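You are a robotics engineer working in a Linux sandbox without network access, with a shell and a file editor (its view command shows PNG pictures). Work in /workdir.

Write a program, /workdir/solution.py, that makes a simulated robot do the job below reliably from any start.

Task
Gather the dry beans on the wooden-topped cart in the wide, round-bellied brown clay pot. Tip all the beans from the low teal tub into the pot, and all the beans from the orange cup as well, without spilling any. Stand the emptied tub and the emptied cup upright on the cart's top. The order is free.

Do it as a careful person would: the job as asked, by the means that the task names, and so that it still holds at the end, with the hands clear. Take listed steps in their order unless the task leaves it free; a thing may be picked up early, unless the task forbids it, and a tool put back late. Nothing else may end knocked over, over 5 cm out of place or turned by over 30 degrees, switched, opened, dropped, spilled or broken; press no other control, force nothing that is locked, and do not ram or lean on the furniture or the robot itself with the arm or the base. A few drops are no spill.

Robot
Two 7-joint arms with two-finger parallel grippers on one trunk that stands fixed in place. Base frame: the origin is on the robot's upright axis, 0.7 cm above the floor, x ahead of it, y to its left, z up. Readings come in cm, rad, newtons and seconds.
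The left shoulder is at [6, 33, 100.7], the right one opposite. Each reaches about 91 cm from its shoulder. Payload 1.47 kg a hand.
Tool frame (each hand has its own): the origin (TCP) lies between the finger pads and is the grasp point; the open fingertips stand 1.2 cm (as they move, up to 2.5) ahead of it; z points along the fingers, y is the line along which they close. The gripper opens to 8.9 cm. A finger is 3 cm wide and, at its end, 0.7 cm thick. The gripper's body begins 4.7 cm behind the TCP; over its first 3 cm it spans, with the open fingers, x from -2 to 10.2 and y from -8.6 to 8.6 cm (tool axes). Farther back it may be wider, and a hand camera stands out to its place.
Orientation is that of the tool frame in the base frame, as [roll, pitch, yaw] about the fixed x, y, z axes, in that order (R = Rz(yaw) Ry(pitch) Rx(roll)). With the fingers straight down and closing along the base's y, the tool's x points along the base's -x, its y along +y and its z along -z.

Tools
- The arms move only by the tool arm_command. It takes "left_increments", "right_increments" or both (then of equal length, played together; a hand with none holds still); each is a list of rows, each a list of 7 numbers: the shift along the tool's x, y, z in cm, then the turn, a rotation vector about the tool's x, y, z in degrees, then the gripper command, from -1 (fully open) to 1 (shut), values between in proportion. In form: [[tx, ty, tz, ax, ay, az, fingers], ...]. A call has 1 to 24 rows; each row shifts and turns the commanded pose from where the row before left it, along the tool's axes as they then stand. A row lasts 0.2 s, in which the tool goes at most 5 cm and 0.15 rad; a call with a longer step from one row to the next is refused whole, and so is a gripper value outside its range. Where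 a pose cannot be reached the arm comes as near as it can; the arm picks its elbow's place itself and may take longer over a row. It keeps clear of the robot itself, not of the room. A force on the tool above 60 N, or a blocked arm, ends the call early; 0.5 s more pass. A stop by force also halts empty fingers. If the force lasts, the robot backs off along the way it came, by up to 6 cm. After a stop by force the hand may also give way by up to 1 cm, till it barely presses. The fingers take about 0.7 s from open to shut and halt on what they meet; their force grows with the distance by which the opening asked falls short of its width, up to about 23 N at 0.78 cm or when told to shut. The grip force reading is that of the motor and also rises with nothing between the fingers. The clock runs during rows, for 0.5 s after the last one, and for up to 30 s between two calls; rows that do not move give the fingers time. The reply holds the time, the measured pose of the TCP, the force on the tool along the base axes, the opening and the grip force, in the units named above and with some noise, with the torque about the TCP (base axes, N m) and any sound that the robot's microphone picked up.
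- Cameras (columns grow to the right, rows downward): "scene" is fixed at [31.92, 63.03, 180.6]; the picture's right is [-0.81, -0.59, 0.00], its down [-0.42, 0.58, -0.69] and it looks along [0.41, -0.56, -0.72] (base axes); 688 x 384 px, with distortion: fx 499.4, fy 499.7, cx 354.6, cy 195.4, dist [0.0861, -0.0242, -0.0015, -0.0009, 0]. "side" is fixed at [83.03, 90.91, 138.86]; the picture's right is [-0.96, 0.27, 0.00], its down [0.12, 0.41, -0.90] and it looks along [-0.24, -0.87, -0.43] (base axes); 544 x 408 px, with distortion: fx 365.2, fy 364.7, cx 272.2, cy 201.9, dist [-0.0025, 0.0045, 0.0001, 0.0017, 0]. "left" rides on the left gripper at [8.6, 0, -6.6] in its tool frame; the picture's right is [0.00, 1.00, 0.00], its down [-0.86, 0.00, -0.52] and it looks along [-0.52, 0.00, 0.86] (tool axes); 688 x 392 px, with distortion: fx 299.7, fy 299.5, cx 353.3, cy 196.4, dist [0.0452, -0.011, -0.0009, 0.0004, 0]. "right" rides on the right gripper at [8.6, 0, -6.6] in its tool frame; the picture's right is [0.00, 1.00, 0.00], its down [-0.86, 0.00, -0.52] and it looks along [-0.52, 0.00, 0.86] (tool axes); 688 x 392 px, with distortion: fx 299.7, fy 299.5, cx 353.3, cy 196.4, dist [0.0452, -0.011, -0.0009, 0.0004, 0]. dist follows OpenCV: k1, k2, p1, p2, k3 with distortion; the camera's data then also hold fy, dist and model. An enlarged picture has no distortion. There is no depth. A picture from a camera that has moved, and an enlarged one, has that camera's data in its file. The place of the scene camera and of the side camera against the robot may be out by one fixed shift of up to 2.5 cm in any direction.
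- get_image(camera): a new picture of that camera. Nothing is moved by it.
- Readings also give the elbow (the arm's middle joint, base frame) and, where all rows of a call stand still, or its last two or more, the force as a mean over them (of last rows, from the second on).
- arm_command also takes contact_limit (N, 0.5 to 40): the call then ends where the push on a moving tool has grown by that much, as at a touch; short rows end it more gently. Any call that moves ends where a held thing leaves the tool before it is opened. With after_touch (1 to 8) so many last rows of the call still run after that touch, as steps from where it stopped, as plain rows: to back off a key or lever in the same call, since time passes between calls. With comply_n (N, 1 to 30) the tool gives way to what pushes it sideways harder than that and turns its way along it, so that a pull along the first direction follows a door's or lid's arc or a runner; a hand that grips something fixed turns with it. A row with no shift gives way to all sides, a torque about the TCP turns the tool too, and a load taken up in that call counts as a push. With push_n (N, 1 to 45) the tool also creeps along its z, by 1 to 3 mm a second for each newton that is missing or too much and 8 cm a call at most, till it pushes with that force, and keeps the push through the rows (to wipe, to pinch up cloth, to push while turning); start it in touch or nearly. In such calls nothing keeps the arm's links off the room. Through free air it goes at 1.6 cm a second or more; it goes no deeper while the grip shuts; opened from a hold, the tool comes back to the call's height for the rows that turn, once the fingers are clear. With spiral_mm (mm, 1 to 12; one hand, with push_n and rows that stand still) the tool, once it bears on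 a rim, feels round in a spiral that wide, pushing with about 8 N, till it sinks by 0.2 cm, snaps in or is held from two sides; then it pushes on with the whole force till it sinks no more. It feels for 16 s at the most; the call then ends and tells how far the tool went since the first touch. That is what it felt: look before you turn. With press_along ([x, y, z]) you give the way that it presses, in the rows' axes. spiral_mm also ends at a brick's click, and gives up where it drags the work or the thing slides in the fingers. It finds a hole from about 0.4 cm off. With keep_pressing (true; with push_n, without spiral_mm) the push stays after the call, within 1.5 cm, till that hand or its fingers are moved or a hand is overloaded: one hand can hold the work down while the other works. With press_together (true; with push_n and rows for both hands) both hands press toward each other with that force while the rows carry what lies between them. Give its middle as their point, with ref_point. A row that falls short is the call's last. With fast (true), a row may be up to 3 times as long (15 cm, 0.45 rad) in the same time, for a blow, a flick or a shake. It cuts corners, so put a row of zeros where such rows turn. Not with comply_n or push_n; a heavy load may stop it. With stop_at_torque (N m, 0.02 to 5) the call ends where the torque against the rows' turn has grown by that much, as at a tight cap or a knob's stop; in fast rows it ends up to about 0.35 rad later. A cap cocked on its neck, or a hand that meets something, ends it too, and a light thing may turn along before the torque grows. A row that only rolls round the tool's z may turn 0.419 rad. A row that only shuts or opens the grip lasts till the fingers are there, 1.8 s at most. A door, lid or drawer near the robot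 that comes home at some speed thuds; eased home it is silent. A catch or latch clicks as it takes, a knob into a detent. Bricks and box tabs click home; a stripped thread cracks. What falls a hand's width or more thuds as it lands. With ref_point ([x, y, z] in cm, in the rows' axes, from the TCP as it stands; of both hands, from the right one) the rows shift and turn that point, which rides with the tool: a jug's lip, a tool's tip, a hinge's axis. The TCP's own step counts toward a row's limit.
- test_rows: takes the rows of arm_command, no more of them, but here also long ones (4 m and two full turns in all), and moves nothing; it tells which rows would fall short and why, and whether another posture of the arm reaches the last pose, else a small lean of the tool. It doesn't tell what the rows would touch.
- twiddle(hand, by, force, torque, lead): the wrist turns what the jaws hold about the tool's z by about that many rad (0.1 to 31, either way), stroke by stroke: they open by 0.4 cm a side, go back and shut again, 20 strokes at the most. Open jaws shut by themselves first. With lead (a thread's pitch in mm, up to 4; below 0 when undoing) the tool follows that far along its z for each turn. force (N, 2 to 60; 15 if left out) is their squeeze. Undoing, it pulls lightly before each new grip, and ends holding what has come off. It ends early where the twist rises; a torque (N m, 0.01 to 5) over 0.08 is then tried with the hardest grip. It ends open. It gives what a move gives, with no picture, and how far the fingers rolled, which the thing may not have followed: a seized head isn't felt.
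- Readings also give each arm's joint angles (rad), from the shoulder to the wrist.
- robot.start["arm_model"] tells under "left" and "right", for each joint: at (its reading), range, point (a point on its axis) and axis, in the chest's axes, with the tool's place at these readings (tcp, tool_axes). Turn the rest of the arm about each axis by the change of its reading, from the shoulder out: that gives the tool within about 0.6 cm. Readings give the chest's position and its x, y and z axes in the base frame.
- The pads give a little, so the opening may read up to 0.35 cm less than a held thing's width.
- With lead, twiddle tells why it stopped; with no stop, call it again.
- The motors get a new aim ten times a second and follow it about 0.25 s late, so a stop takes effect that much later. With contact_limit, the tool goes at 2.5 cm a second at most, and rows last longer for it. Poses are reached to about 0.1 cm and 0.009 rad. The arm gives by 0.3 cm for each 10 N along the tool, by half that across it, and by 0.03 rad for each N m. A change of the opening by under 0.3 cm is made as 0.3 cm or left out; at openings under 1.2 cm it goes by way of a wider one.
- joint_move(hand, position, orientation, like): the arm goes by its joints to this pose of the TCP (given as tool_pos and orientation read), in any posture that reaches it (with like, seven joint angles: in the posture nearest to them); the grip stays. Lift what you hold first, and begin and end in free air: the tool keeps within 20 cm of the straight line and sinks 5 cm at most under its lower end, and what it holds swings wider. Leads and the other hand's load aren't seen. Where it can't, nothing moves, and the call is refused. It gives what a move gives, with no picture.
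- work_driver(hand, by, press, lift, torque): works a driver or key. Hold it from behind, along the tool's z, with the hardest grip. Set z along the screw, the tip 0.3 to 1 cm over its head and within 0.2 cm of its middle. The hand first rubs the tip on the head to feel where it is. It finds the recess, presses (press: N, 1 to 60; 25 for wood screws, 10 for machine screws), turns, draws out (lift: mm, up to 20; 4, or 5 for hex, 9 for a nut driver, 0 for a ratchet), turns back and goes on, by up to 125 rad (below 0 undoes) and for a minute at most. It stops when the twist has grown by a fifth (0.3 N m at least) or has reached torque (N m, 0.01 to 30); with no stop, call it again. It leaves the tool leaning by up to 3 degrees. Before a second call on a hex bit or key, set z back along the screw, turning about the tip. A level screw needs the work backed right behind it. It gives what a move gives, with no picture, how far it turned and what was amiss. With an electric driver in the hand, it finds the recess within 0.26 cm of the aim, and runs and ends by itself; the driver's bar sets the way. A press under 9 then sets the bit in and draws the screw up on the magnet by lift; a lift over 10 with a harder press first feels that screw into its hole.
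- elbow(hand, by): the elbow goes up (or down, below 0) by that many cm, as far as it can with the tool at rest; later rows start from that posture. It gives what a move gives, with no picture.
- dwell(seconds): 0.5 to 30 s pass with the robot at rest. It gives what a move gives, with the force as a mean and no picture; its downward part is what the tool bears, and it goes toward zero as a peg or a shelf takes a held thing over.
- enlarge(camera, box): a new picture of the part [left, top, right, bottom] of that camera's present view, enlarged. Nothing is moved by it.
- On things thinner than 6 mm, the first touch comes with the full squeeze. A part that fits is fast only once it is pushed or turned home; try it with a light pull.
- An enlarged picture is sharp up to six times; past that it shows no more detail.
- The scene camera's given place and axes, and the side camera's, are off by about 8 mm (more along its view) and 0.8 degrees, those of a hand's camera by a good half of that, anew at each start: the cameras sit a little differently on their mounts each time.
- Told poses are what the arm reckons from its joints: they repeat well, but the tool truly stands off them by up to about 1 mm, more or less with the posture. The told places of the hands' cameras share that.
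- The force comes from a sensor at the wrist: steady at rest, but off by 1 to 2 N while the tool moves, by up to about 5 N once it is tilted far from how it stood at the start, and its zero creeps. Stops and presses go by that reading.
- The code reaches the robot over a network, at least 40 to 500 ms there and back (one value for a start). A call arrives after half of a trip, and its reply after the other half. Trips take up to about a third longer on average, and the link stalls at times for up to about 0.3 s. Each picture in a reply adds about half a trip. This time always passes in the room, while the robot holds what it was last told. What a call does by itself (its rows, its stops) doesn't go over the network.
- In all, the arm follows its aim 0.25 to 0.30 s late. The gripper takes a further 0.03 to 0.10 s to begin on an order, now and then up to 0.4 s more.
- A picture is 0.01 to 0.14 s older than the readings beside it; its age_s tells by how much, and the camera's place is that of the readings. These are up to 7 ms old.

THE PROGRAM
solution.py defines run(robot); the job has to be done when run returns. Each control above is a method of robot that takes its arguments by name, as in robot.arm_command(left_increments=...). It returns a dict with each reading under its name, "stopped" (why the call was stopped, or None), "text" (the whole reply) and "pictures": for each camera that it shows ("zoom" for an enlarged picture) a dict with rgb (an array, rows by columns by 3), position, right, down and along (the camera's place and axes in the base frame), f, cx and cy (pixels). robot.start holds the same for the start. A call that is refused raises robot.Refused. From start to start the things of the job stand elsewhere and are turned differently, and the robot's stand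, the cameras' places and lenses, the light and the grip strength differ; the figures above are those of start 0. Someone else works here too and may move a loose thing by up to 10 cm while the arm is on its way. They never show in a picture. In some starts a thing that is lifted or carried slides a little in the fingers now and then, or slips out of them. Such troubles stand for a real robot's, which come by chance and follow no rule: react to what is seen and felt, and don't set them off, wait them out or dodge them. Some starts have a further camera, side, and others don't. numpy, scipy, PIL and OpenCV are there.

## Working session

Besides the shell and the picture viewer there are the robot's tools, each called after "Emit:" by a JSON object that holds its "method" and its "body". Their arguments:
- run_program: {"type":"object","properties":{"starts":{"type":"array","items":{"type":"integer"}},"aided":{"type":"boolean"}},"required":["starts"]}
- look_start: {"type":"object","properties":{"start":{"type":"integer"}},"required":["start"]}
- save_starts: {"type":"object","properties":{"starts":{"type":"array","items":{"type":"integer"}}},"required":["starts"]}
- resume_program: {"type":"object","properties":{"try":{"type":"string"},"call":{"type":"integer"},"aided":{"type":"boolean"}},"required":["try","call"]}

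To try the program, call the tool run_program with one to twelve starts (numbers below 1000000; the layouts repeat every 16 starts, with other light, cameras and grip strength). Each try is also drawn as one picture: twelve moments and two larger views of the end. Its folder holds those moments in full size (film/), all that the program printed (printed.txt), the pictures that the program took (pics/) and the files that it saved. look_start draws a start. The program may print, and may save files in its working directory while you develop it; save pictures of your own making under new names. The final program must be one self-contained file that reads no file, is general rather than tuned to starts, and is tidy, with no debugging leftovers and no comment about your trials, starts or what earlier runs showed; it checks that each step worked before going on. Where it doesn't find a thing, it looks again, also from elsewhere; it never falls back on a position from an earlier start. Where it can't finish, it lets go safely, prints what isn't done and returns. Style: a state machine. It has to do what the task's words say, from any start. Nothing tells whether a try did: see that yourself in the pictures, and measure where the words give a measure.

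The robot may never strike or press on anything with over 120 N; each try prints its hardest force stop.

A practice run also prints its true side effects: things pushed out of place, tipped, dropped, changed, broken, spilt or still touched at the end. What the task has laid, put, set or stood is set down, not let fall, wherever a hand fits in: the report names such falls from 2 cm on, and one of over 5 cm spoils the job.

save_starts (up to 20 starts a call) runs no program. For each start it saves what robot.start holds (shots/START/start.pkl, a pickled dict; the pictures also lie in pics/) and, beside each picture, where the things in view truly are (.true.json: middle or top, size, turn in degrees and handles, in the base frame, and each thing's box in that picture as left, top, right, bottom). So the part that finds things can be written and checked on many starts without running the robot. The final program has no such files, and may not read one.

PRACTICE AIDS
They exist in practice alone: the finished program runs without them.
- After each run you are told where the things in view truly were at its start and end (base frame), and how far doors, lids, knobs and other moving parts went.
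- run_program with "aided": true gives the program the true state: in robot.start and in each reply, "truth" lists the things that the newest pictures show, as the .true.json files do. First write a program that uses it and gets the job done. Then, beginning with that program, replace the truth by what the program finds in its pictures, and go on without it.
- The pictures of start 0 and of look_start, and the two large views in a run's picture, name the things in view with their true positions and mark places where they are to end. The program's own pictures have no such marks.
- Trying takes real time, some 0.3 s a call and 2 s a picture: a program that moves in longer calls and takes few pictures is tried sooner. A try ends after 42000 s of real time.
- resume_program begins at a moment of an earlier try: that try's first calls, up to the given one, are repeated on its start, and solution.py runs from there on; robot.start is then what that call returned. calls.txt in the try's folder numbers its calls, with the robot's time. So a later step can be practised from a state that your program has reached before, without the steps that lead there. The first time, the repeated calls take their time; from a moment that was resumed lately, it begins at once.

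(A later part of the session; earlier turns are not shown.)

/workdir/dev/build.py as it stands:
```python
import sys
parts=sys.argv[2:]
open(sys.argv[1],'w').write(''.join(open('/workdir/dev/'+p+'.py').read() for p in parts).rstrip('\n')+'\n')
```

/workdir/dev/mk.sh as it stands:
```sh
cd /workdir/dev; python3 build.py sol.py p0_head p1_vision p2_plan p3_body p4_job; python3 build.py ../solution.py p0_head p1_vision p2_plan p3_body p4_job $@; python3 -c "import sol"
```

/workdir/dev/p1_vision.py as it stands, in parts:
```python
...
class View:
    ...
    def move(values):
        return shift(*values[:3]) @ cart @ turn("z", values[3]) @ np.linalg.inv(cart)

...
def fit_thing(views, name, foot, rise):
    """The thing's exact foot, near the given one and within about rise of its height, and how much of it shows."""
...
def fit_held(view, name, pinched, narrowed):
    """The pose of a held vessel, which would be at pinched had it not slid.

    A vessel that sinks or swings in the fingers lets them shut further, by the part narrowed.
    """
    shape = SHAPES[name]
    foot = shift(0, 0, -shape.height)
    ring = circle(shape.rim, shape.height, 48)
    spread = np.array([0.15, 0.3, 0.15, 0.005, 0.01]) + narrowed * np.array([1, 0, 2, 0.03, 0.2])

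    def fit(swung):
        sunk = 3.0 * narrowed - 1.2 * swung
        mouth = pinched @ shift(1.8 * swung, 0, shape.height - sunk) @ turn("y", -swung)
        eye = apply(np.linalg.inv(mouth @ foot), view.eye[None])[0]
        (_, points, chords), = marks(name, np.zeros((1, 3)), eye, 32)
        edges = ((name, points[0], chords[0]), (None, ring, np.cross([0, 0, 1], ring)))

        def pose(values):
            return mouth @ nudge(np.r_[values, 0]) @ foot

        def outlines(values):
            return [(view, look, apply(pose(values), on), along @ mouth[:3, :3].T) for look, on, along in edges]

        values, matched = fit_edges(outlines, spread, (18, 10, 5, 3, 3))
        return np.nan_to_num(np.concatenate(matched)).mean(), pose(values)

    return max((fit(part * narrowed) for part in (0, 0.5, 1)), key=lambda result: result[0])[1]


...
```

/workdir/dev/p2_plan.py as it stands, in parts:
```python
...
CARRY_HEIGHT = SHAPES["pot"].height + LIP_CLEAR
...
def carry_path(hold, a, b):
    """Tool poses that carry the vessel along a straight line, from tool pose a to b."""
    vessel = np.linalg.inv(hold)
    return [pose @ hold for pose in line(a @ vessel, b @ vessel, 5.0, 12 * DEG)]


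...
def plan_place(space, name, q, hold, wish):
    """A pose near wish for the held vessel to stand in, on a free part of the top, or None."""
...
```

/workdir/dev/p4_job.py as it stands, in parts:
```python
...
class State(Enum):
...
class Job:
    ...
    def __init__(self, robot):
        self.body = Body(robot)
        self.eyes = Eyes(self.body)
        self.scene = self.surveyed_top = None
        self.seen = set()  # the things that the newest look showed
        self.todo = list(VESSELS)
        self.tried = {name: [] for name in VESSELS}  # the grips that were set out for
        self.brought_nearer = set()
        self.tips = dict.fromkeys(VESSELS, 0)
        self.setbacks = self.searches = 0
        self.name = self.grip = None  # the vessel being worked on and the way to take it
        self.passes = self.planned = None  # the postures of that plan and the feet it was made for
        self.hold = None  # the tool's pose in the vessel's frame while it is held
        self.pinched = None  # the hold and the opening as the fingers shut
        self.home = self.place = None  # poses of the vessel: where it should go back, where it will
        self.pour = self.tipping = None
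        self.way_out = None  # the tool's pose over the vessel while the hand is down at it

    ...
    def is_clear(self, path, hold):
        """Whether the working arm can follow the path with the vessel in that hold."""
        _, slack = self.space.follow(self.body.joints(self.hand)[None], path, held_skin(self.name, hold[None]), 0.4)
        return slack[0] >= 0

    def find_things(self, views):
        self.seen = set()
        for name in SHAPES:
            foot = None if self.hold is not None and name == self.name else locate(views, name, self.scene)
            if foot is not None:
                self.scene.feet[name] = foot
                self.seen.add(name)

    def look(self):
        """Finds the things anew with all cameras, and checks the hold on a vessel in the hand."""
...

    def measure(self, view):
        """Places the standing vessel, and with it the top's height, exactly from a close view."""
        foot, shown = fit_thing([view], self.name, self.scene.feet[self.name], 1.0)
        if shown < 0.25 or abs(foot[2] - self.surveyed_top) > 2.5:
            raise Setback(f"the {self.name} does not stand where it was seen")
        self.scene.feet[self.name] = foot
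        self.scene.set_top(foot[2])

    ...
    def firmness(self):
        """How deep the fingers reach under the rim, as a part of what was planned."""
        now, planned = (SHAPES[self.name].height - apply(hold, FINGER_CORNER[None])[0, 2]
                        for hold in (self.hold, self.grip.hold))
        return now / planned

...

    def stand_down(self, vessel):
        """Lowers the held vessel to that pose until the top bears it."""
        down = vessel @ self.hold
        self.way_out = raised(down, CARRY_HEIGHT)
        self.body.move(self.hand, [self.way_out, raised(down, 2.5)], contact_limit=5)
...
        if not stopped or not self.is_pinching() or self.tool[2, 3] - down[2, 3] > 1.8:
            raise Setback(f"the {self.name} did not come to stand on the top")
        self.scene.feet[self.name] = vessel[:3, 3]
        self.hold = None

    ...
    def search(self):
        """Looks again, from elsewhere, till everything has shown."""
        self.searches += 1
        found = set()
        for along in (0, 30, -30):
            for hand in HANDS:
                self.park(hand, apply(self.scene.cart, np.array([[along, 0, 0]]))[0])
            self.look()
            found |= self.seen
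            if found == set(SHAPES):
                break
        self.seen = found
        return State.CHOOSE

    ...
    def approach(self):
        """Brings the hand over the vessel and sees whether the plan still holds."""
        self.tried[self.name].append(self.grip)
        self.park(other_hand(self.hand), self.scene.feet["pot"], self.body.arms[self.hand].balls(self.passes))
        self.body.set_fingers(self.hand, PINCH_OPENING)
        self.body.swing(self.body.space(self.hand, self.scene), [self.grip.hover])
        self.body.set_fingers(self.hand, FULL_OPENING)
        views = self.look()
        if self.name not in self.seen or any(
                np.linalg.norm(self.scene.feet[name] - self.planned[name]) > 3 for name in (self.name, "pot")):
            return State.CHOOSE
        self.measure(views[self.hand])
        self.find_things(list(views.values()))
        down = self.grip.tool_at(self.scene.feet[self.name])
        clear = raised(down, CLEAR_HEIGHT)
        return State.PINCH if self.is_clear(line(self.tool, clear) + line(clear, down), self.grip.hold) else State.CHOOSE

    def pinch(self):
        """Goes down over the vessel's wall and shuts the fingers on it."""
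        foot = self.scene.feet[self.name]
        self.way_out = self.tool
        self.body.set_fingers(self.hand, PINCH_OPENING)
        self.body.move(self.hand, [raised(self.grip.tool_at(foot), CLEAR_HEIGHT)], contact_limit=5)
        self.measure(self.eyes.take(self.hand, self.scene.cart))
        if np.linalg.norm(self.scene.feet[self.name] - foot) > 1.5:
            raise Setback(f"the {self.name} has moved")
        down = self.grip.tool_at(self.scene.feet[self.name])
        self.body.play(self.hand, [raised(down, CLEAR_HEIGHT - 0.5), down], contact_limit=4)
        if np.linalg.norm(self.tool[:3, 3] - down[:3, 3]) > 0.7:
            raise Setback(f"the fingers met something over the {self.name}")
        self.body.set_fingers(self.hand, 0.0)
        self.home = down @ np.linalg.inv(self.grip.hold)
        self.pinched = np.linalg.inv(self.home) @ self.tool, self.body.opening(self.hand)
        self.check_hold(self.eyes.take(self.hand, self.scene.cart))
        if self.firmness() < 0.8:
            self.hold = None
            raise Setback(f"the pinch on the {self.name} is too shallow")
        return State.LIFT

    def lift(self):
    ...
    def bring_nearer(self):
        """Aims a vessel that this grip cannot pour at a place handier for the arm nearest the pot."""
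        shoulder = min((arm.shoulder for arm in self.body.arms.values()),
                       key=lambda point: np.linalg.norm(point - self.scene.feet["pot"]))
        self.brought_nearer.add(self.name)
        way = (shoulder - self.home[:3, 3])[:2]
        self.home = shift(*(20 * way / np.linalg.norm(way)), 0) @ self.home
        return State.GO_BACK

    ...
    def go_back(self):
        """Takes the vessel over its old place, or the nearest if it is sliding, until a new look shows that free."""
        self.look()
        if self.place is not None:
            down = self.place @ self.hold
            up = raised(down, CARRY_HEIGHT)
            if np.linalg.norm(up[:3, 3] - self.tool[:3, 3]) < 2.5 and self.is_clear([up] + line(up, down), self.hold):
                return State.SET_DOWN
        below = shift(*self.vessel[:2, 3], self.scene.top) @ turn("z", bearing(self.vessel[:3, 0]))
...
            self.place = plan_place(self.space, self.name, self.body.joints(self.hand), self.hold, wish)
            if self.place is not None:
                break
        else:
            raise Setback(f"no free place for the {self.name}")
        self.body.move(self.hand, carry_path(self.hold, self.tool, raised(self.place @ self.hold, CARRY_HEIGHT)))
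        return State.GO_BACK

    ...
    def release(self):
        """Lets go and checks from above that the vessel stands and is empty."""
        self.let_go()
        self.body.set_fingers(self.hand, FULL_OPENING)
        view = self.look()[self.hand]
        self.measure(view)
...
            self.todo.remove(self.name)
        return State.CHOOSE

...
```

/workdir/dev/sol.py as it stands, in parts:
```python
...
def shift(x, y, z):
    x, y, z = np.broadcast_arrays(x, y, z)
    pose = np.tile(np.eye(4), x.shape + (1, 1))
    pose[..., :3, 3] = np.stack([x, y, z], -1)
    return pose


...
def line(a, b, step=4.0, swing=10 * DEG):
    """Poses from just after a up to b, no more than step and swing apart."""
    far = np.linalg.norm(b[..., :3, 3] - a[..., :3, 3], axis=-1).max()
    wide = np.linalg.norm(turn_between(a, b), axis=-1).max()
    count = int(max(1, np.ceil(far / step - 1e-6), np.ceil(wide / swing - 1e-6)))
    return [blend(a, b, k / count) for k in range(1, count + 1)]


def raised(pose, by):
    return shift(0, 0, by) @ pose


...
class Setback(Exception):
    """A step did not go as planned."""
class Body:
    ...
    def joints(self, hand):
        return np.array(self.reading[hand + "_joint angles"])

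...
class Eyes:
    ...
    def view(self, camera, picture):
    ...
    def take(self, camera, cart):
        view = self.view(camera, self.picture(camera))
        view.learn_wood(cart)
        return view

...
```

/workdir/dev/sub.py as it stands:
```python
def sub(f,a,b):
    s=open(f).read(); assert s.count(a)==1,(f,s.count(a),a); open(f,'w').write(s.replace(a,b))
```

```bash
cd /workdir/dev; cat > e1.py <<'E'
from sub import sub
sub('p1_vision.py','for part in (0, 0.5, 1)), key','for part in (0.1, 0.45, 0.8)), key')
sub('p4_job.py','''    def measure(self, view):
        """Places the standing vessel, and with it the top's height, exactly from a close view."""
        foot, shown = fit_thing([view], self.name, self.scene.feet[self.name], 1.0)
        if shown < 0.25 or abs(foot[2] - self.surveyed_top) > 2.5:''','''    def measure(self, view, rise):
        """Places the standing vessel exactly from a close view, and with it the top, by up to about rise."""
        foot, shown = fit_thing([view], self.name, self.scene.feet[self.name], rise)
        if shown < 0.25 or abs(foot[2] - self.sure_top) > 2.5:''')
s=open('p4_job.py').read().replace('surveyed_top','sure_top'); open('p4_job.py','w').write(s)
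sub('p4_job.py','''        self.scene = self.sure_top = None
''','''        self.scene = None
        self.sure_top = None  # the top's height as surveyed, or as the last good pinch had it
''')
sub('p4_job.py','''        views = self.look()
        if self.name not in''','''        self.look()
        if self.name not in''')
sub('p4_job.py','''        self.measure(views[self.hand])
        self.find_things(list(views.values()))
''','')
sub('p4_job.py','''        return State.PINCH if self.is_clear(line(self.tool, clear) + line(clear, down), self.grip.hold) else State.CHOOSE
''','''        path = line(self.tool, clear) + line(clear, down)
        return State.PINCH if self.is_clear(path, self.grip.hold) else State.CHOOSE
''')
sub('p4_job.py','''        self.measure(self.eyes.take(self.hand, self.scene.cart))
        if np.linalg.norm(self.scene.feet[self.name] - foot) > 1.5:''','''        self.measure(self.eyes.take(self.hand, self.scene.cart), 1.0)
        if np.linalg.norm(self.scene.feet[self.name] - foot) > 2.2:''')
sub('p4_job.py','''is too shallow")
''','''is too shallow")
        self.sure_top = self.scene.top
''')
sub('p4_job.py','''        self.measure(view)
''','''        self.measure(view, 0.01)
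''')
sub('p4_job.py','''        """Aims a vessel that this grip cannot pour at a place handier for the arm nearest the pot."""''','''        """Takes a vessel that this grip cannot pour to a place handier for the arm nearest the pot."""''')
sub('p4_job.py','''        self.home = shift(*(20 * way / np.linalg.norm(way)), 0) @ self.home
''','''        self.carry_over(shift(*(20 * way / np.linalg.norm(way)), 0) @ self.home)
''')
sub('p4_job.py','''        for wish in (self.home, below) if self.firmness() > 0.88 else (below, self.home):
            self.place = plan_place(self.space, self.name, self.body.joints(self.hand), self.hold, wish)
            if self.place is not None:
                break
        else:
            raise Setback(f"no free place for the {self.name}")
        self.body.move(self.hand, carry_path(self.hold, self.tool, raised(self.place @ self.hold, CARRY_HEIGHT)))
''','''        if self.firmness() > 0.88:
            self.carry_over(self.home, below)
        else:
            self.carry_over(below, self.home)
''')
sub('p4_job.py','''    def stand_down(self''','''    def carry_over(self, *wishes):
        """Carries the vessel over a free place near the first of the wished poses that has one."""
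        for wish in wishes:
            self.place = plan_place(self.space, self.name, self.body.joints(self.hand), self.hold, wish)
            if self.place is not None:
                over = raised(self.place @ self.hold, CARRY_HEIGHT)
                self.body.move(self.hand, carry_path(self.hold, self.tool, over))
                return
        raise Setback(f"no free place for the {self.name}")

    def stand_down(self''')
E
python3 e1.py; rm e1.py; sh mk.sh x_log; sed -n '/^class Job/,$p' p4_job.py
```

```text
class Job:
    """The state machine: each state is the method of its name and returns the next state."""
    MOST_STEPS = 150
    MOST_SETBACKS = 14
    MOST_APPROACHES = 8
    MOST_SEARCHES = 3
    MOST_TIPS = 3

    def __init__(self, robot):
        self.body = Body(robot)
        self.eyes = Eyes(self.body)
        self.scene = None
        self.sure_top = None  # the top's height as surveyed, or as the last good pinch had it
        self.seen = set()  # the things that the newest look showed
        self.todo = list(VESSELS)
        self.tried = {name: [] for name in VESSELS}  # the grips that were set out for
        self.brought_nearer = set()
        self.tips = dict.fromkeys(VESSELS, 0)
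        self.setbacks = self.searches = 0
        self.name = self.grip = None  # the vessel being worked on and the way to take it
        self.passes = self.planned = None  # the postures of that plan and the feet it was made for
        self.hold = None  # the tool's pose in the vessel's frame while it is held
        self.pinched = None  # the hold and the opening as the fingers shut
        self.home = self.place = None  # poses of the vessel: where it should go back, where it will
        self.pour = self.tipping = None
        self.way_out = None  # the tool's pose over the vessel while the hand is down at it

    def run(self):
        state = State.SURVEY
        for step in itertools.count():
            if state is State.DONE:
                return
            if step == self.MOST_STEPS:
                state = State.GIVE_UP
            try:
                state = getattr(self, state.name.lower())()
            except Setback as setback:
                print(f"{state.name}: {setback}")
                self.setbacks += 1
                state = State.RECOVER if self.setbacks <= self.MOST_SETBACKS else State.GIVE_UP

    # ---- what the states share

    @property
    def hand(self):
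        return self.grip.hand

    @property
    def tool(self):
        return self.body.tool(self.hand)

    @property
    def vessel(self):
        return self.tool @ np.linalg.inv(self.hold)

    @property
    def space(self):
        return self.body.space(self.hand, self.scene.without(self.name))

    def is_clear(self, path, hold):
        """Whether the working arm can follow the path with the vessel in that hold."""
        _, slack = self.space.follow(self.body.joints(self.hand)[None], path, held_skin(self.name, hold[None]), 0.4)
        return slack[0] >= 0

    def find_things(self, views):
        self.seen = set()
        for name in SHAPES:
            foot = None if self.hold is not None and name == self.name else locate(views, name, self.scene)
            if foot is not None:
                self.scene.feet[name] = foot
                self.seen.add(name)

    def look(self):
        """Finds the things anew with all cameras, and checks the hold on a vessel in the hand."""
        views = {camera: self.eyes.take(camera, self.scene.cart) for camera in self.eyes.cameras}
        load = []
        if self.hold is not None:
            self.check_hold(views[self.hand])
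            load = [apply(self.vessel, hull(self.name, 0.5))]
        self.find_things([view.without(*load) for view in views.values()])
        return views

    def measure(self, view, rise):
        """Places the standing vessel exactly from a close view, and with it the top, by up to about rise."""
        foot, shown = fit_thing([view], self.name, self.scene.feet[self.name], rise)
        if shown < 0.25 or abs(foot[2] - self.sure_top) > 2.5:
            raise Setback(f"the {self.name} does not stand where it was seen")
        self.scene.feet[self.name] = foot
        self.scene.set_top(foot[2])

    def check_hold(self, view):
        """Makes sure that the vessel is in the fingers, and notes how it has slid there."""
        if not self.is_pinching():
            raise Setback(f"the {self.name} is not in the fingers")
        first_hold, first_opening = self.pinched
        narrowed = max(1 - self.body.opening(self.hand) / first_opening, 0)
        vessel = fit_held(view, self.name, self.tool @ np.linalg.inv(first_hold), narrowed)
        self.hold = np.linalg.inv(vessel) @ self.tool

    def is_pinching(self):
        return 0.12 < self.body.opening(self.hand) < 2.2

    def firmness(self):
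        """How deep the fingers reach under the rim, as a part of what was planned."""
        now, planned = (SHAPES[self.name].height - apply(hold, FINGER_CORNER[None])[0, 2]
                        for hold in (self.hold, self.grip.hold))
        return now / planned

    def has_beans(self, view):
        foot = self.scene.feet[self.name]
        zoom = self.eyes.enlarge(view, foot + hull(self.name, 0.0))
        return mottle(zoom, self.name, foot) > BARE_FLOOR[self.name]

    def plans(self, name, thorough):
        """Each arm's best plan for the vessel; unless thorough, without grips that keep failing."""
        step, shunned = (3 * DEG, []) if thorough else (8 * DEG, self.tried[name][2:])
        detour = 10.0 if name in self.brought_nearer else 0.2
        foot, scene = self.scene.feet[name], self.scene.without(name)
        return filter(None, (plan_vessel(Space(arm, scene), name, foot, step, shunned, detour)
                             for arm in self.body.arms.values()))

    def park(self, hand, target, avoid=None):
        """Takes an empty hand high up and out of the way, its camera on target."""
        self.body.set_fingers(hand, PINCH_OPENING)
        space = self.body.space(hand, self.scene)
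        self.body.swing(space, plan_lookouts(space, self.body.joints(hand), target, avoid)[:6])

    def carry_over(self, *wishes):
        """Carries the vessel over a free place near the first of the wished poses that has one."""
        for wish in wishes:
            self.place = plan_place(self.space, self.name, self.body.joints(self.hand), self.hold, wish)
            if self.place is not None:
                over = raised(self.place @ self.hold, CARRY_HEIGHT)
                self.body.move(self.hand, carry_path(self.hold, self.tool, over))
                return
        raise Setback(f"no free place for the {self.name}")

    def stand_down(self, vessel):
        """Lowers the held vessel to that pose until the top bears it."""
        down = vessel @ self.hold
        self.way_out = raised(down, CARRY_HEIGHT)
        self.body.move(self.hand, [self.way_out, raised(down, 2.5)], contact_limit=5)
        stopped = self.body.play(self.hand, line(raised(down, 2.5), raised(down, -3.0), 0.3), contact_limit=3)
        if not stopped or not self.is_pinching() or self.tool[2, 3] - down[2, 3] > 1.8:
            raise Setback(f"the {self.name} did not come to stand on the top")
        self.scene.feet[self.name] = vessel[:3, 3]
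        self.hold = None

    def level(self):
        """Brings a held vessel upright and to the height at which it is carried."""
        if self.tipping is not None:
            apart = [np.linalg.norm(turn_between(self.tool, pose)) for pose in self.tipping]
            self.body.move(self.hand, self.tipping[np.argmin(apart)::-1])
            self.tipping = None
        self.leave()

    def leave(self):
        """Takes the hand straight up and on to where it came down from."""
        if self.way_out is not None:
            way_out, self.way_out = self.way_out, None
            rise = np.clip(way_out[2, 3] - self.tool[2, 3], 0, CLEAR_HEIGHT)
            self.body.move(self.hand, line(self.tool, raised(self.tool, rise), 0.7))
            self.body.move(self.hand, line(self.tool, way_out, 2.5))

    def let_go(self):
        self.hold = self.tipping = None
        if self.grip is not None:
            if self.is_pinching():
                self.body.set_fingers(self.hand, PINCH_OPENING)
            self.leave()

    # ---- the states

    def survey(self):
        """Finds the cart and the things on it."""
        cart, views = self.eyes.survey()
        self.scene, self.sure_top = Scene(cart), cart[2, 3]
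        self.find_things(views)
        return State.CHOOSE if self.seen == set(SHAPES) else State.SEARCH

    def search(self):
        """Looks again, from elsewhere, till everything has shown."""
        self.searches += 1
        found = set()
        for along in (0, 30, -30):
            for hand in HANDS:
                self.park(hand, apply(self.scene.cart, np.array([[along, 0, 0]]))[0])
            self.look()
            found |= self.seen
            if found == set(SHAPES):
                break
        self.seen = found
        return State.CHOOSE

    def choose(self):
        """Picks the vessel, the hand and the grip with the most room."""
        names = [name for name in self.todo
                 if len(self.tried[name]) < self.MOST_APPROACHES and self.tips[name] < self.MOST_TIPS]
        for thorough in (False, True):
            plans = [(*plan, name) for name in names if {name, "pot"} <= self.seen
                     for plan in self.plans(name, thorough)]
            if plans:
                _, self.grip, self.passes, self.name = max(plans, key=lambda plan: plan[0])
                self.planned = dict(self.scene.feet)
                return State.APPROACH
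        return State.SEARCH if names and self.searches < self.MOST_SEARCHES else State.FINISH

    def approach(self):
        """Brings the hand over the vessel and sees whether the plan still holds."""
        self.tried[self.name].append(self.grip)
        self.park(other_hand(self.hand), self.scene.feet["pot"], self.body.arms[self.hand].balls(self.passes))
        self.body.set_fingers(self.hand, PINCH_OPENING)
        self.body.swing(self.body.space(self.hand, self.scene), [self.grip.hover])
        self.body.set_fingers(self.hand, FULL_OPENING)
        self.look()
        if self.name not in self.seen or any(
                np.linalg.norm(self.scene.feet[name] - self.planned[name]) > 3 for name in (self.name, "pot")):
            return State.CHOOSE
        down = self.grip.tool_at(self.scene.feet[self.name])
        clear = raised(down, CLEAR_HEIGHT)
        path = line(self.tool, clear) + line(clear, down)
        return State.PINCH if self.is_clear(path, self.grip.hold) else State.CHOOSE

    def pinch(self):
        """Goes down over the vessel's wall and shuts the fingers on it."""
        foot = self.scene.feet[self.name]
        self.way_out = self.tool
        self.body.set_fingers(self.hand, PINCH_OPENING)
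        self.body.move(self.hand, [raised(self.grip.tool_at(foot), CLEAR_HEIGHT)], contact_limit=5)
        self.measure(self.eyes.take(self.hand, self.scene.cart), 1.0)
        if np.linalg.norm(self.scene.feet[self.name] - foot) > 2.2:
            raise Setback(f"the {self.name} has moved")
        down = self.grip.tool_at(self.scene.feet[self.name])
        self.body.play(self.hand, [raised(down, CLEAR_HEIGHT - 0.5), down], contact_limit=4)
        if np.linalg.norm(self.tool[:3, 3] - down[:3, 3]) > 0.7:
            raise Setback(f"the fingers met something over the {self.name}")
        self.body.set_fingers(self.hand, 0.0)
        self.home = down @ np.linalg.inv(self.grip.hold)
        self.pinched = np.linalg.inv(self.home) @ self.tool, self.body.opening(self.hand)
        self.check_hold(self.eyes.take(self.hand, self.scene.cart))
        if self.firmness() < 0.8:
            self.hold = None
            raise Setback(f"the pinch on the {self.name} is too shallow")
        self.sure_top = self.scene.top
        return State.LIFT

    def lift(self):
        """Raises the vessel above the pot's rim."""
        del self.scene.feet[self.name]
        self.pour = self.place = None
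        self.leave()
        return State.CARRY

    def carry(self):
        """Takes the vessel to the pot, until a new look shows it right over the mouth."""
        self.look()
        if self.firmness() < 0.75:
            raise Setback(f"the {self.name} has slid too far in the fingers")
        if "pot" not in self.seen:
            raise Setback("the pot does not show")
        pot = self.scene.feet["pot"]
        if self.pour is not None:
            path, _ = pour_path(self.name, self.hold, pot, self.pour, np.linspace(0, FULL_TILT, 14))
            if np.linalg.norm(path[0][:3, 3] - self.tool[:3, 3]) < 2.5 and self.is_clear(path, self.hold):
                return State.TIP
        pours = rate_pours(self.space, self.name, self.body.joints(self.hand)[None], self.hold[None], 0.15)
        if not pours:
            return State.BRING_NEARER
        self.pour = max(pours, key=lambda rated: rated[0])[2]
        path, _ = pour_path(self.name, self.hold, pot, self.pour, [0.0])
        self.body.move(self.hand, carry_path(self.hold, self.tool, path[0]))
        return State.CARRY

    def bring_nearer(self):
        """Takes a vessel that this grip cannot pour to a place handier for the arm nearest the pot."""
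        shoulder = min((arm.shoulder for arm in self.body.arms.values()),
                       key=lambda point: np.linalg.norm(point - self.scene.feet["pot"]))
        self.brought_nearer.add(self.name)
        way = (shoulder - self.home[:3, 3])[:2]
        self.carry_over(shift(*(20 * way / np.linalg.norm(way)), 0) @ self.home)
        return State.GO_BACK

    def tip(self):
        """Tips the beans out, as far as there is room; with a rocking, if some stayed before."""
        again = self.tips[self.name] > 0
        self.tips[self.name] += 1
        for extra in range(25 if again else 15, -1, -5):
            tilts = np.arange(0, FULL_TILT + (extra + 1) * DEG, 5 * DEG)
            self.tipping, _ = pour_path(self.name, self.hold, self.scene.feet["pot"], self.pour, tilts)
            if self.is_clear(self.tipping, self.hold):
                break
        self.body.move(self.hand, self.tipping)
        if again:
            self.body.move(self.hand, [self.tipping[-4], self.tipping[-1]] * 3)
        self.body.command("dwell", seconds=1.0)
        self.level()
        return State.GO_BACK

    def go_back(self):
        """Takes the vessel over its old place, or the nearest if it is sliding, until a new look shows that free."""
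        self.look()
        if self.place is not None:
            down = self.place @ self.hold
            up = raised(down, CARRY_HEIGHT)
            if np.linalg.norm(up[:3, 3] - self.tool[:3, 3]) < 2.5 and self.is_clear([up] + line(up, down), self.hold):
                return State.SET_DOWN
        below = shift(*self.vessel[:2, 3], self.scene.top) @ turn("z", bearing(self.vessel[:3, 0]))
        if self.firmness() > 0.88:
            self.carry_over(self.home, below)
        else:
            self.carry_over(below, self.home)
        return State.GO_BACK

    def set_down(self):
        self.stand_down(self.place)
        return State.RELEASE

    def release(self):
        """Lets go and checks from above that the vessel stands and is empty."""
        self.let_go()
        self.body.set_fingers(self.hand, FULL_OPENING)
        view = self.look()[self.hand]
        self.measure(view, 0.01)
        if self.tips[self.name] and not self.has_beans(view):
            self.todo.remove(self.name)
        return State.CHOOSE

    def recover(self):
        """Gets back to a state from which the job can go on."""
        if self.scene is None:
            for hand in HANDS:
                self.body.move(hand, [self.body.tool(hand) @ turn("z", (-1) ** self.setbacks * self.setbacks * 0.3)])
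            return State.SURVEY if self.setbacks < 5 else State.GIVE_UP
        if self.hold is not None and self.is_pinching():
            self.level()
            return State.GO_BACK
        self.let_go()
        self.scene.set_top(self.sure_top)
        self.look()
        return State.CHOOSE

    def finish(self):
        """Takes both hands clear and checks that everything stands."""
        for hand in HANDS:
            self.park(hand, self.scene.cart[:3, 3])
        self.look()
        self.report()
        return State.DONE

    def give_up(self):
        """Stands a held vessel back where it came from and lets go."""
        try:
            if self.hold is not None and self.is_pinching():
                self.level()
                self.body.move(self.hand, carry_path(self.hold, self.tool, raised(self.home @ self.hold, CARRY_HEIGHT)))
                self.stand_down(self.home)
            self.let_go()
        except Setback as setback:
            print(f"Could not let go: {setback}")
        self.report()
        return State.DONE

    def report(self):
        undone = [f"the {name} is not emptied" for name in self.todo]
        undone += [f"the {name} was not seen standing on the cart" for name in VESSELS if name not in self.seen]
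        print("Not done: " + "; ".join(undone) if undone else "Done: the beans are in the pot, tub and cup stand empty.")


def run(robot):
    Job(robot).run()
```

```bash
cd /workdir/dev; ls; cat mk.sh; wc p*.py; cat p4_job.py
```

```text
build.py
c1.py
c2.py
c3.py
c4.py
c5.py
c6.py
common.py
d1.py
d10.py
d11.py
d12.py
d13.py
d2.py
d3.py
d4.py
d5.py
d6.py
d7.py
d8.py
d9.py
ds.py
f1.py
f2.py
f3.py
h1.py
h2.py
h3.py
h4.py
h5.py
kin.py
lv.py
m1.py
mk.sh
p0_head.py
p1_vision.py
p2_plan.py
p3_body.py
p4_job.py
room.py
room2.py
sm.py
sol.py
strip.py
sub.py
t1.py
t10.py
t11.py
t12.py
t2.py
t3.py
t4.py
t5.py
t6.py
t7.py
t8.py
t9.py
v0.py
vt.py
x_beans.py
x_grip.py
x_jm.py
x_log.py
x_noside.py
x_phys.py
cd /workdir/dev; python3 build.py sol.py p0_head p1_vision p2_plan p3_body p4_job; python3 build.py ../solution.py p0_head p1_vision p2_plan p3_body p4_job $@; python3 -c "import sol"
  152   862  5619 p0_head.py
  372  2401 18834 p1_vision.py
  381  2377 18725 p2_plan.py
  170   754  7577 p3_body.py
  393  1792 17344 p4_job.py
 1468  8186 68099 total


# ---------------------------------------------------------------- the job

class State(Enum):
    SURVEY = auto()
    SEARCH = auto()
    CHOOSE = auto()
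    APPROACH = auto()
    PINCH = auto()
    LIFT = auto()
    CARRY = auto()
    BRING_NEARER = auto()
    TIP = auto()
    GO_BACK = auto()
    SET_DOWN = auto()
    RELEASE = auto()
    RECOVER = auto()
    FINISH = auto()
    GIVE_UP = auto()
    DONE = auto()


class Job:
    """The state machine: each state is the method of its name and returns the next state."""
    MOST_STEPS = 150
    MOST_SETBACKS = 14
    MOST_APPROACHES = 8
    MOST_SEARCHES = 3
    MOST_TIPS = 3

    def __init__(self, robot):
        self.body = Body(robot)
        self.eyes = Eyes(self.body)
        self.scene = None
        self.sure_top = None  # the top's height as surveyed, or as the last good pinch had it
        self.seen = set()  # the things that the newest look showed
        self.todo = list(VESSELS)
        self.tried = {name: [] for name in VESSELS}  # the grips that were set out for
        self.brought_nearer = set()
        self.tips = dict.fromkeys(VESSELS, 0)
        self.setbacks = self.searches = 0
        self.name = self.grip = None  # the vessel being worked on and the way to take it
        self.passes = self.planned = None  # the postures of that plan and the feet it was made for
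        self.hold = None  # the tool's pose in the vessel's frame while it is held
        self.pinched = None  # the hold and the opening as the fingers shut
        self.home = self.place = None  # poses of the vessel: where it should go back, where it will
        self.pour = self.tipping = None
        self.way_out = None  # the tool's pose over the vessel while the hand is down at it

    def run(self):
        state = State.SURVEY
        for step in itertools.count():
            if state is State.DONE:
                return
            if step == self.MOST_STEPS:
                state = State.GIVE_UP
            try:
                state = getattr(self, state.name.lower())()
            except Setback as setback:
                print(f"{state.name}: {setback}")
                self.setbacks += 1
                state = State.RECOVER if self.setbacks <= self.MOST_SETBACKS else State.GIVE_UP

    # ---- what the states share

    @property
    def hand(self):
        return self.grip.hand

    @property
    def tool(self):
        return self.body.tool(self.hand)

    @property
    def vessel(self):
        return self.tool @ np.linalg.inv(self.hold)

    @property
    def space(self):
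        return self.body.space(self.hand, self.scene.without(self.name))

    def is_clear(self, path, hold):
        """Whether the working arm can follow the path with the vessel in that hold."""
        _, slack = self.space.follow(self.body.joints(self.hand)[None], path, held_skin(self.name, hold[None]), 0.4)
        return slack[0] >= 0

    def find_things(self, views):
        self.seen = set()
        for name in SHAPES:
            foot = None if self.hold is not None and name == self.name else locate(views, name, self.scene)
            if foot is not None:
                self.scene.feet[name] = foot
                self.seen.add(name)

    def look(self):
        """Finds the things anew with all cameras, and checks the hold on a vessel in the hand."""
        views = {camera: self.eyes.take(camera, self.scene.cart) for camera in self.eyes.cameras}
        load = []
        if self.hold is not None:
            self.check_hold(views[self.hand])
            load = [apply(self.vessel, hull(self.name, 0.5))]
        self.find_things([view.without(*load) for view in views.values()])
        return views

    def measure(self, view, rise):
        """Places the standing vessel exactly from a close view, and with it the top, by up to about rise."""
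        foot, shown = fit_thing([view], self.name, self.scene.feet[self.name], rise)
        if shown < 0.25 or abs(foot[2] - self.sure_top) > 2.5:
            raise Setback(f"the {self.name} does not stand where it was seen")
        self.scene.feet[self.name] = foot
        self.scene.set_top(foot[2])

    def check_hold(self, view):
        """Makes sure that the vessel is in the fingers, and notes how it has slid there."""
        if not self.is_pinching():
            raise Setback(f"the {self.name} is not in the fingers")
        first_hold, first_opening = self.pinched
        narrowed = max(1 - self.body.opening(self.hand) / first_opening, 0)
        vessel = fit_held(view, self.name, self.tool @ np.linalg.inv(first_hold), narrowed)
        self.hold = np.linalg.inv(vessel) @ self.tool

    def is_pinching(self):
        return 0.12 < self.body.opening(self.hand) < 2.2

    def firmness(self):
        """How deep the fingers reach under the rim, as a part of what was planned."""
        now, planned = (SHAPES[self.name].height - apply(hold, FINGER_CORNER[None])[0, 2]
                        for hold in (self.hold, self.grip.hold))
        return now / planned

    def has_beans(self, view):
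        foot = self.scene.feet[self.name]
        zoom = self.eyes.enlarge(view, foot + hull(self.name, 0.0))
        return mottle(zoom, self.name, foot) > BARE_FLOOR[self.name]

    def plans(self, name, thorough):
        """Each arm's best plan for the vessel; unless thorough, without grips that keep failing."""
        step, shunned = (3 * DEG, []) if thorough else (8 * DEG, self.tried[name][2:])
        detour = 10.0 if name in self.brought_nearer else 0.2
        foot, scene = self.scene.feet[name], self.scene.without(name)
        return filter(None, (plan_vessel(Space(arm, scene), name, foot, step, shunned, detour)
                             for arm in self.body.arms.values()))

    def park(self, hand, target, avoid=None):
        """Takes an empty hand high up and out of the way, its camera on target."""
        self.body.set_fingers(hand, PINCH_OPENING)
        space = self.body.space(hand, self.scene)
        self.body.swing(space, plan_lookouts(space, self.body.joints(hand), target, avoid)[:6])

    def carry_over(self, *wishes):
        """Carries the vessel over a free place near the first of the wished poses that has one."""
        for wish in wishes:
            self.place = plan_place(self.space, self.name, self.body.joints(self.hand), self.hold, wish)
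            if self.place is not None:
                over = raised(self.place @ self.hold, CARRY_HEIGHT)
                self.body.move(self.hand, carry_path(self.hold, self.tool, over))
                return
        raise Setback(f"no free place for the {self.name}")

    def stand_down(self, vessel):
        """Lowers the held vessel to that pose until the top bears it."""
        down = vessel @ self.hold
        self.way_out = raised(down, CARRY_HEIGHT)
        self.body.move(self.hand, [self.way_out, raised(down, 2.5)], contact_limit=5)
        stopped = self.body.play(self.hand, line(raised(down, 2.5), raised(down, -3.0), 0.3), contact_limit=3)
        if not stopped or not self.is_pinching() or self.tool[2, 3] - down[2, 3] > 1.8:
            raise Setback(f"the {self.name} did not come to stand on the top")
        self.scene.feet[self.name] = vessel[:3, 3]
        self.hold = None

    def level(self):
        """Brings a held vessel upright and to the height at which it is carried."""
        if self.tipping is not None:
            apart = [np.linalg.norm(turn_between(self.tool, pose)) for pose in self.tipping]
            self.body.move(self.hand, self.tipping[np.argmin(apart)::-1])
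            self.tipping = None
        self.leave()

    def leave(self):
        """Takes the hand straight up and on to where it came down from."""
        if self.way_out is not None:
            way_out, self.way_out = self.way_out, None
            rise = np.clip(way_out[2, 3] - self.tool[2, 3], 0, CLEAR_HEIGHT)
            self.body.move(self.hand, line(self.tool, raised(self.tool, rise), 0.7))
            self.body.move(self.hand, line(self.tool, way_out, 2.5))

    def let_go(self):
        self.hold = self.tipping = None
        if self.grip is not None:
            if self.is_pinching():
                self.body.set_fingers(self.hand, PINCH_OPENING)
            self.leave()

    # ---- the states

    def survey(self):
        """Finds the cart and the things on it."""
        cart, views = self.eyes.survey()
        self.scene, self.sure_top = Scene(cart), cart[2, 3]
        self.find_things(views)
        return State.CHOOSE if self.seen == set(SHAPES) else State.SEARCH

    def search(self):
        """Looks again, from elsewhere, till everything has shown."""
        self.searches += 1
        found = set()
        for along in (0, 30, -30):
            for hand in HANDS:
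                self.park(hand, apply(self.scene.cart, np.array([[along, 0, 0]]))[0])
            self.look()
            found |= self.seen
            if found == set(SHAPES):
                break
        self.seen = found
        return State.CHOOSE

    def choose(self):
        """Picks the vessel, the hand and the grip with the most room."""
        names = [name for name in self.todo
                 if len(self.tried[name]) < self.MOST_APPROACHES and self.tips[name] < self.MOST_TIPS]
        for thorough in (False, True):
            plans = [(*plan, name) for name in names if {name, "pot"} <= self.seen
                     for plan in self.plans(name, thorough)]
            if plans:
                _, self.grip, self.passes, self.name = max(plans, key=lambda plan: plan[0])
                self.planned = dict(self.scene.feet)
                return State.APPROACH
        return State.SEARCH if names and self.searches < self.MOST_SEARCHES else State.FINISH

    def approach(self):
        """Brings the hand over the vessel and sees whether the plan still holds."""
        self.tried[self.name].append(self.grip)
        self.park(other_hand(self.hand), self.scene.feet["pot"], self.body.arms[self.hand].balls(self.passes))
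        self.body.set_fingers(self.hand, PINCH_OPENING)
        self.body.swing(self.body.space(self.hand, self.scene), [self.grip.hover])
        self.body.set_fingers(self.hand, FULL_OPENING)
        self.look()
        if self.name not in self.seen or any(
                np.linalg.norm(self.scene.feet[name] - self.planned[name]) > 3 for name in (self.name, "pot")):
            return State.CHOOSE
        down = self.grip.tool_at(self.scene.feet[self.name])
        clear = raised(down, CLEAR_HEIGHT)
        path = line(self.tool, clear) + line(clear, down)
        return State.PINCH if self.is_clear(path, self.grip.hold) else State.CHOOSE

    def pinch(self):
        """Goes down over the vessel's wall and shuts the fingers on it."""
        foot = self.scene.feet[self.name]
        self.way_out = self.tool
        self.body.set_fingers(self.hand, PINCH_OPENING)
        self.body.move(self.hand, [raised(self.grip.tool_at(foot), CLEAR_HEIGHT)], contact_limit=5)
        self.measure(self.eyes.take(self.hand, self.scene.cart), 1.0)
        if np.linalg.norm(self.scene.feet[self.name] - foot) > 2.2:
            raise Setback(f"the {self.name} has moved")
        down = self.grip.tool_at(self.scene.feet[self.name])
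        self.body.play(self.hand, [raised(down, CLEAR_HEIGHT - 0.5), down], contact_limit=4)
        if np.linalg.norm(self.tool[:3, 3] - down[:3, 3]) > 0.7:
            raise Setback(f"the fingers met something over the {self.name}")
        self.body.set_fingers(self.hand, 0.0)
        self.home = down @ np.linalg.inv(self.grip.hold)
        self.pinched = np.linalg.inv(self.home) @ self.tool, self.body.opening(self.hand)
        self.check_hold(self.eyes.take(self.hand, self.scene.cart))
        if self.firmness() < 0.8:
            self.hold = None
            raise Setback(f"the pinch on the {self.name} is too shallow")
        self.sure_top = self.scene.top
        return State.LIFT

    def lift(self):
        """Raises the vessel above the pot's rim."""
        del self.scene.feet[self.name]
        self.pour = self.place = None
        self.leave()
        return State.CARRY

    def carry(self):
        """Takes the vessel to the pot, until a new look shows it right over the mouth."""
        self.look()
        if self.firmness() < 0.75:
            raise Setback(f"the {self.name} has slid too far in the fingers")
        if "pot" not in self.seen:
            raise Setback("the pot does not show")
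        pot = self.scene.feet["pot"]
        if self.pour is not None:
            path, _ = pour_path(self.name, self.hold, pot, self.pour, np.linspace(0, FULL_TILT, 14))
            if np.linalg.norm(path[0][:3, 3] - self.tool[:3, 3]) < 2.5 and self.is_clear(path, self.hold):
                return State.TIP
        pours = rate_pours(self.space, self.name, self.body.joints(self.hand)[None], self.hold[None], 0.15)
        if not pours:
            return State.BRING_NEARER
        self.pour = max(pours, key=lambda rated: rated[0])[2]
        path, _ = pour_path(self.name, self.hold, pot, self.pour, [0.0])
        self.body.move(self.hand, carry_path(self.hold, self.tool, path[0]))
        return State.CARRY

    def bring_nearer(self):
        """Takes a vessel that this grip cannot pour to a place handier for the arm nearest the pot."""
        shoulder = min((arm.shoulder for arm in self.body.arms.values()),
                       key=lambda point: np.linalg.norm(point - self.scene.feet["pot"]))
        self.brought_nearer.add(self.name)
        way = (shoulder - self.home[:3, 3])[:2]
        self.carry_over(shift(*(20 * way / np.linalg.norm(way)), 0) @ self.home)
        return State.GO_BACK

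    def tip(self):
        """Tips the beans out, as far as there is room; with a rocking, if some stayed before."""
        again = self.tips[self.name] > 0
        self.tips[self.name] += 1
        for extra in range(25 if again else 15, -1, -5):
            tilts = np.arange(0, FULL_TILT + (extra + 1) * DEG, 5 * DEG)
            self.tipping, _ = pour_path(self.name, self.hold, self.scene.feet["pot"], self.pour, tilts)
            if self.is_clear(self.tipping, self.hold):
                break
        self.body.move(self.hand, self.tipping)
        if again:
            self.body.move(self.hand, [self.tipping[-4], self.tipping[-1]] * 3)
        self.body.command("dwell", seconds=1.0)
        self.level()
        return State.GO_BACK

    def go_back(self):
        """Takes the vessel over its old place, or the nearest if it is sliding, until a new look shows that free."""
        self.look()
        if self.place is not None:
            down = self.place @ self.hold
            up = raised(down, CARRY_HEIGHT)
            if np.linalg.norm(up[:3, 3] - self.tool[:3, 3]) < 2.5 and self.is_clear([up] + line(up, down), self.hold):
                return State.SET_DOWN
        below = shift(*self.vessel[:2, 3], self.scene.top) @ turn("z", bearing(self.vessel[:3, 0]))
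        if self.firmness() > 0.88:
            self.carry_over(self.home, below)
        else:
            self.carry_over(below, self.home)
        return State.GO_BACK

    def set_down(self):
        self.stand_down(self.place)
        return State.RELEASE

    def release(self):
        """Lets go and checks from above that the vessel stands and is empty."""
        self.let_go()
        self.body.set_fingers(self.hand, FULL_OPENING)
        view = self.look()[self.hand]
        self.measure(view, 0.01)
        if self.tips[self.name] and not self.has_beans(view):
            self.todo.remove(self.name)
        return State.CHOOSE

    def recover(self):
        """Gets back to a state from which the job can go on."""
        if self.scene is None:
            for hand in HANDS:
                self.body.move(hand, [self.body.tool(hand) @ turn("z", (-1) ** self.setbacks * self.setbacks * 0.3)])
            return State.SURVEY if self.setbacks < 5 else State.GIVE_UP
        if self.hold is not None and self.is_pinching():
            self.level()
            return State.GO_BACK
        self.let_go()
        self.scene.set_top(self.sure_top)
        self.look()
        return State.CHOOSE

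    def finish(self):
        """Takes both hands clear and checks that everything stands."""
        for hand in HANDS:
            self.park(hand, self.scene.cart[:3, 3])
        self.look()
        self.report()
        return State.DONE

    def give_up(self):
        """Stands a held vessel back where it came from and lets go."""
        try:
            if self.hold is not None and self.is_pinching():
                self.level()
                self.body.move(self.hand, carry_path(self.hold, self.tool, raised(self.home @ self.hold, CARRY_HEIGHT)))
                self.stand_down(self.home)
            self.let_go()
        except Setback as setback:
            print(f"Could not let go: {setback}")
        self.report()
        return State.DONE

    def report(self):
        undone = [f"the {name} is not emptied" for name in self.todo]
        undone += [f"the {name} was not seen standing on the cart" for name in VESSELS if name not in self.seen]
        print("Not done: " + "; ".join(undone) if undone else "Done: the beans are in the pot, tub and cup stand empty.")


def run(robot):
    Job(robot).run()
```

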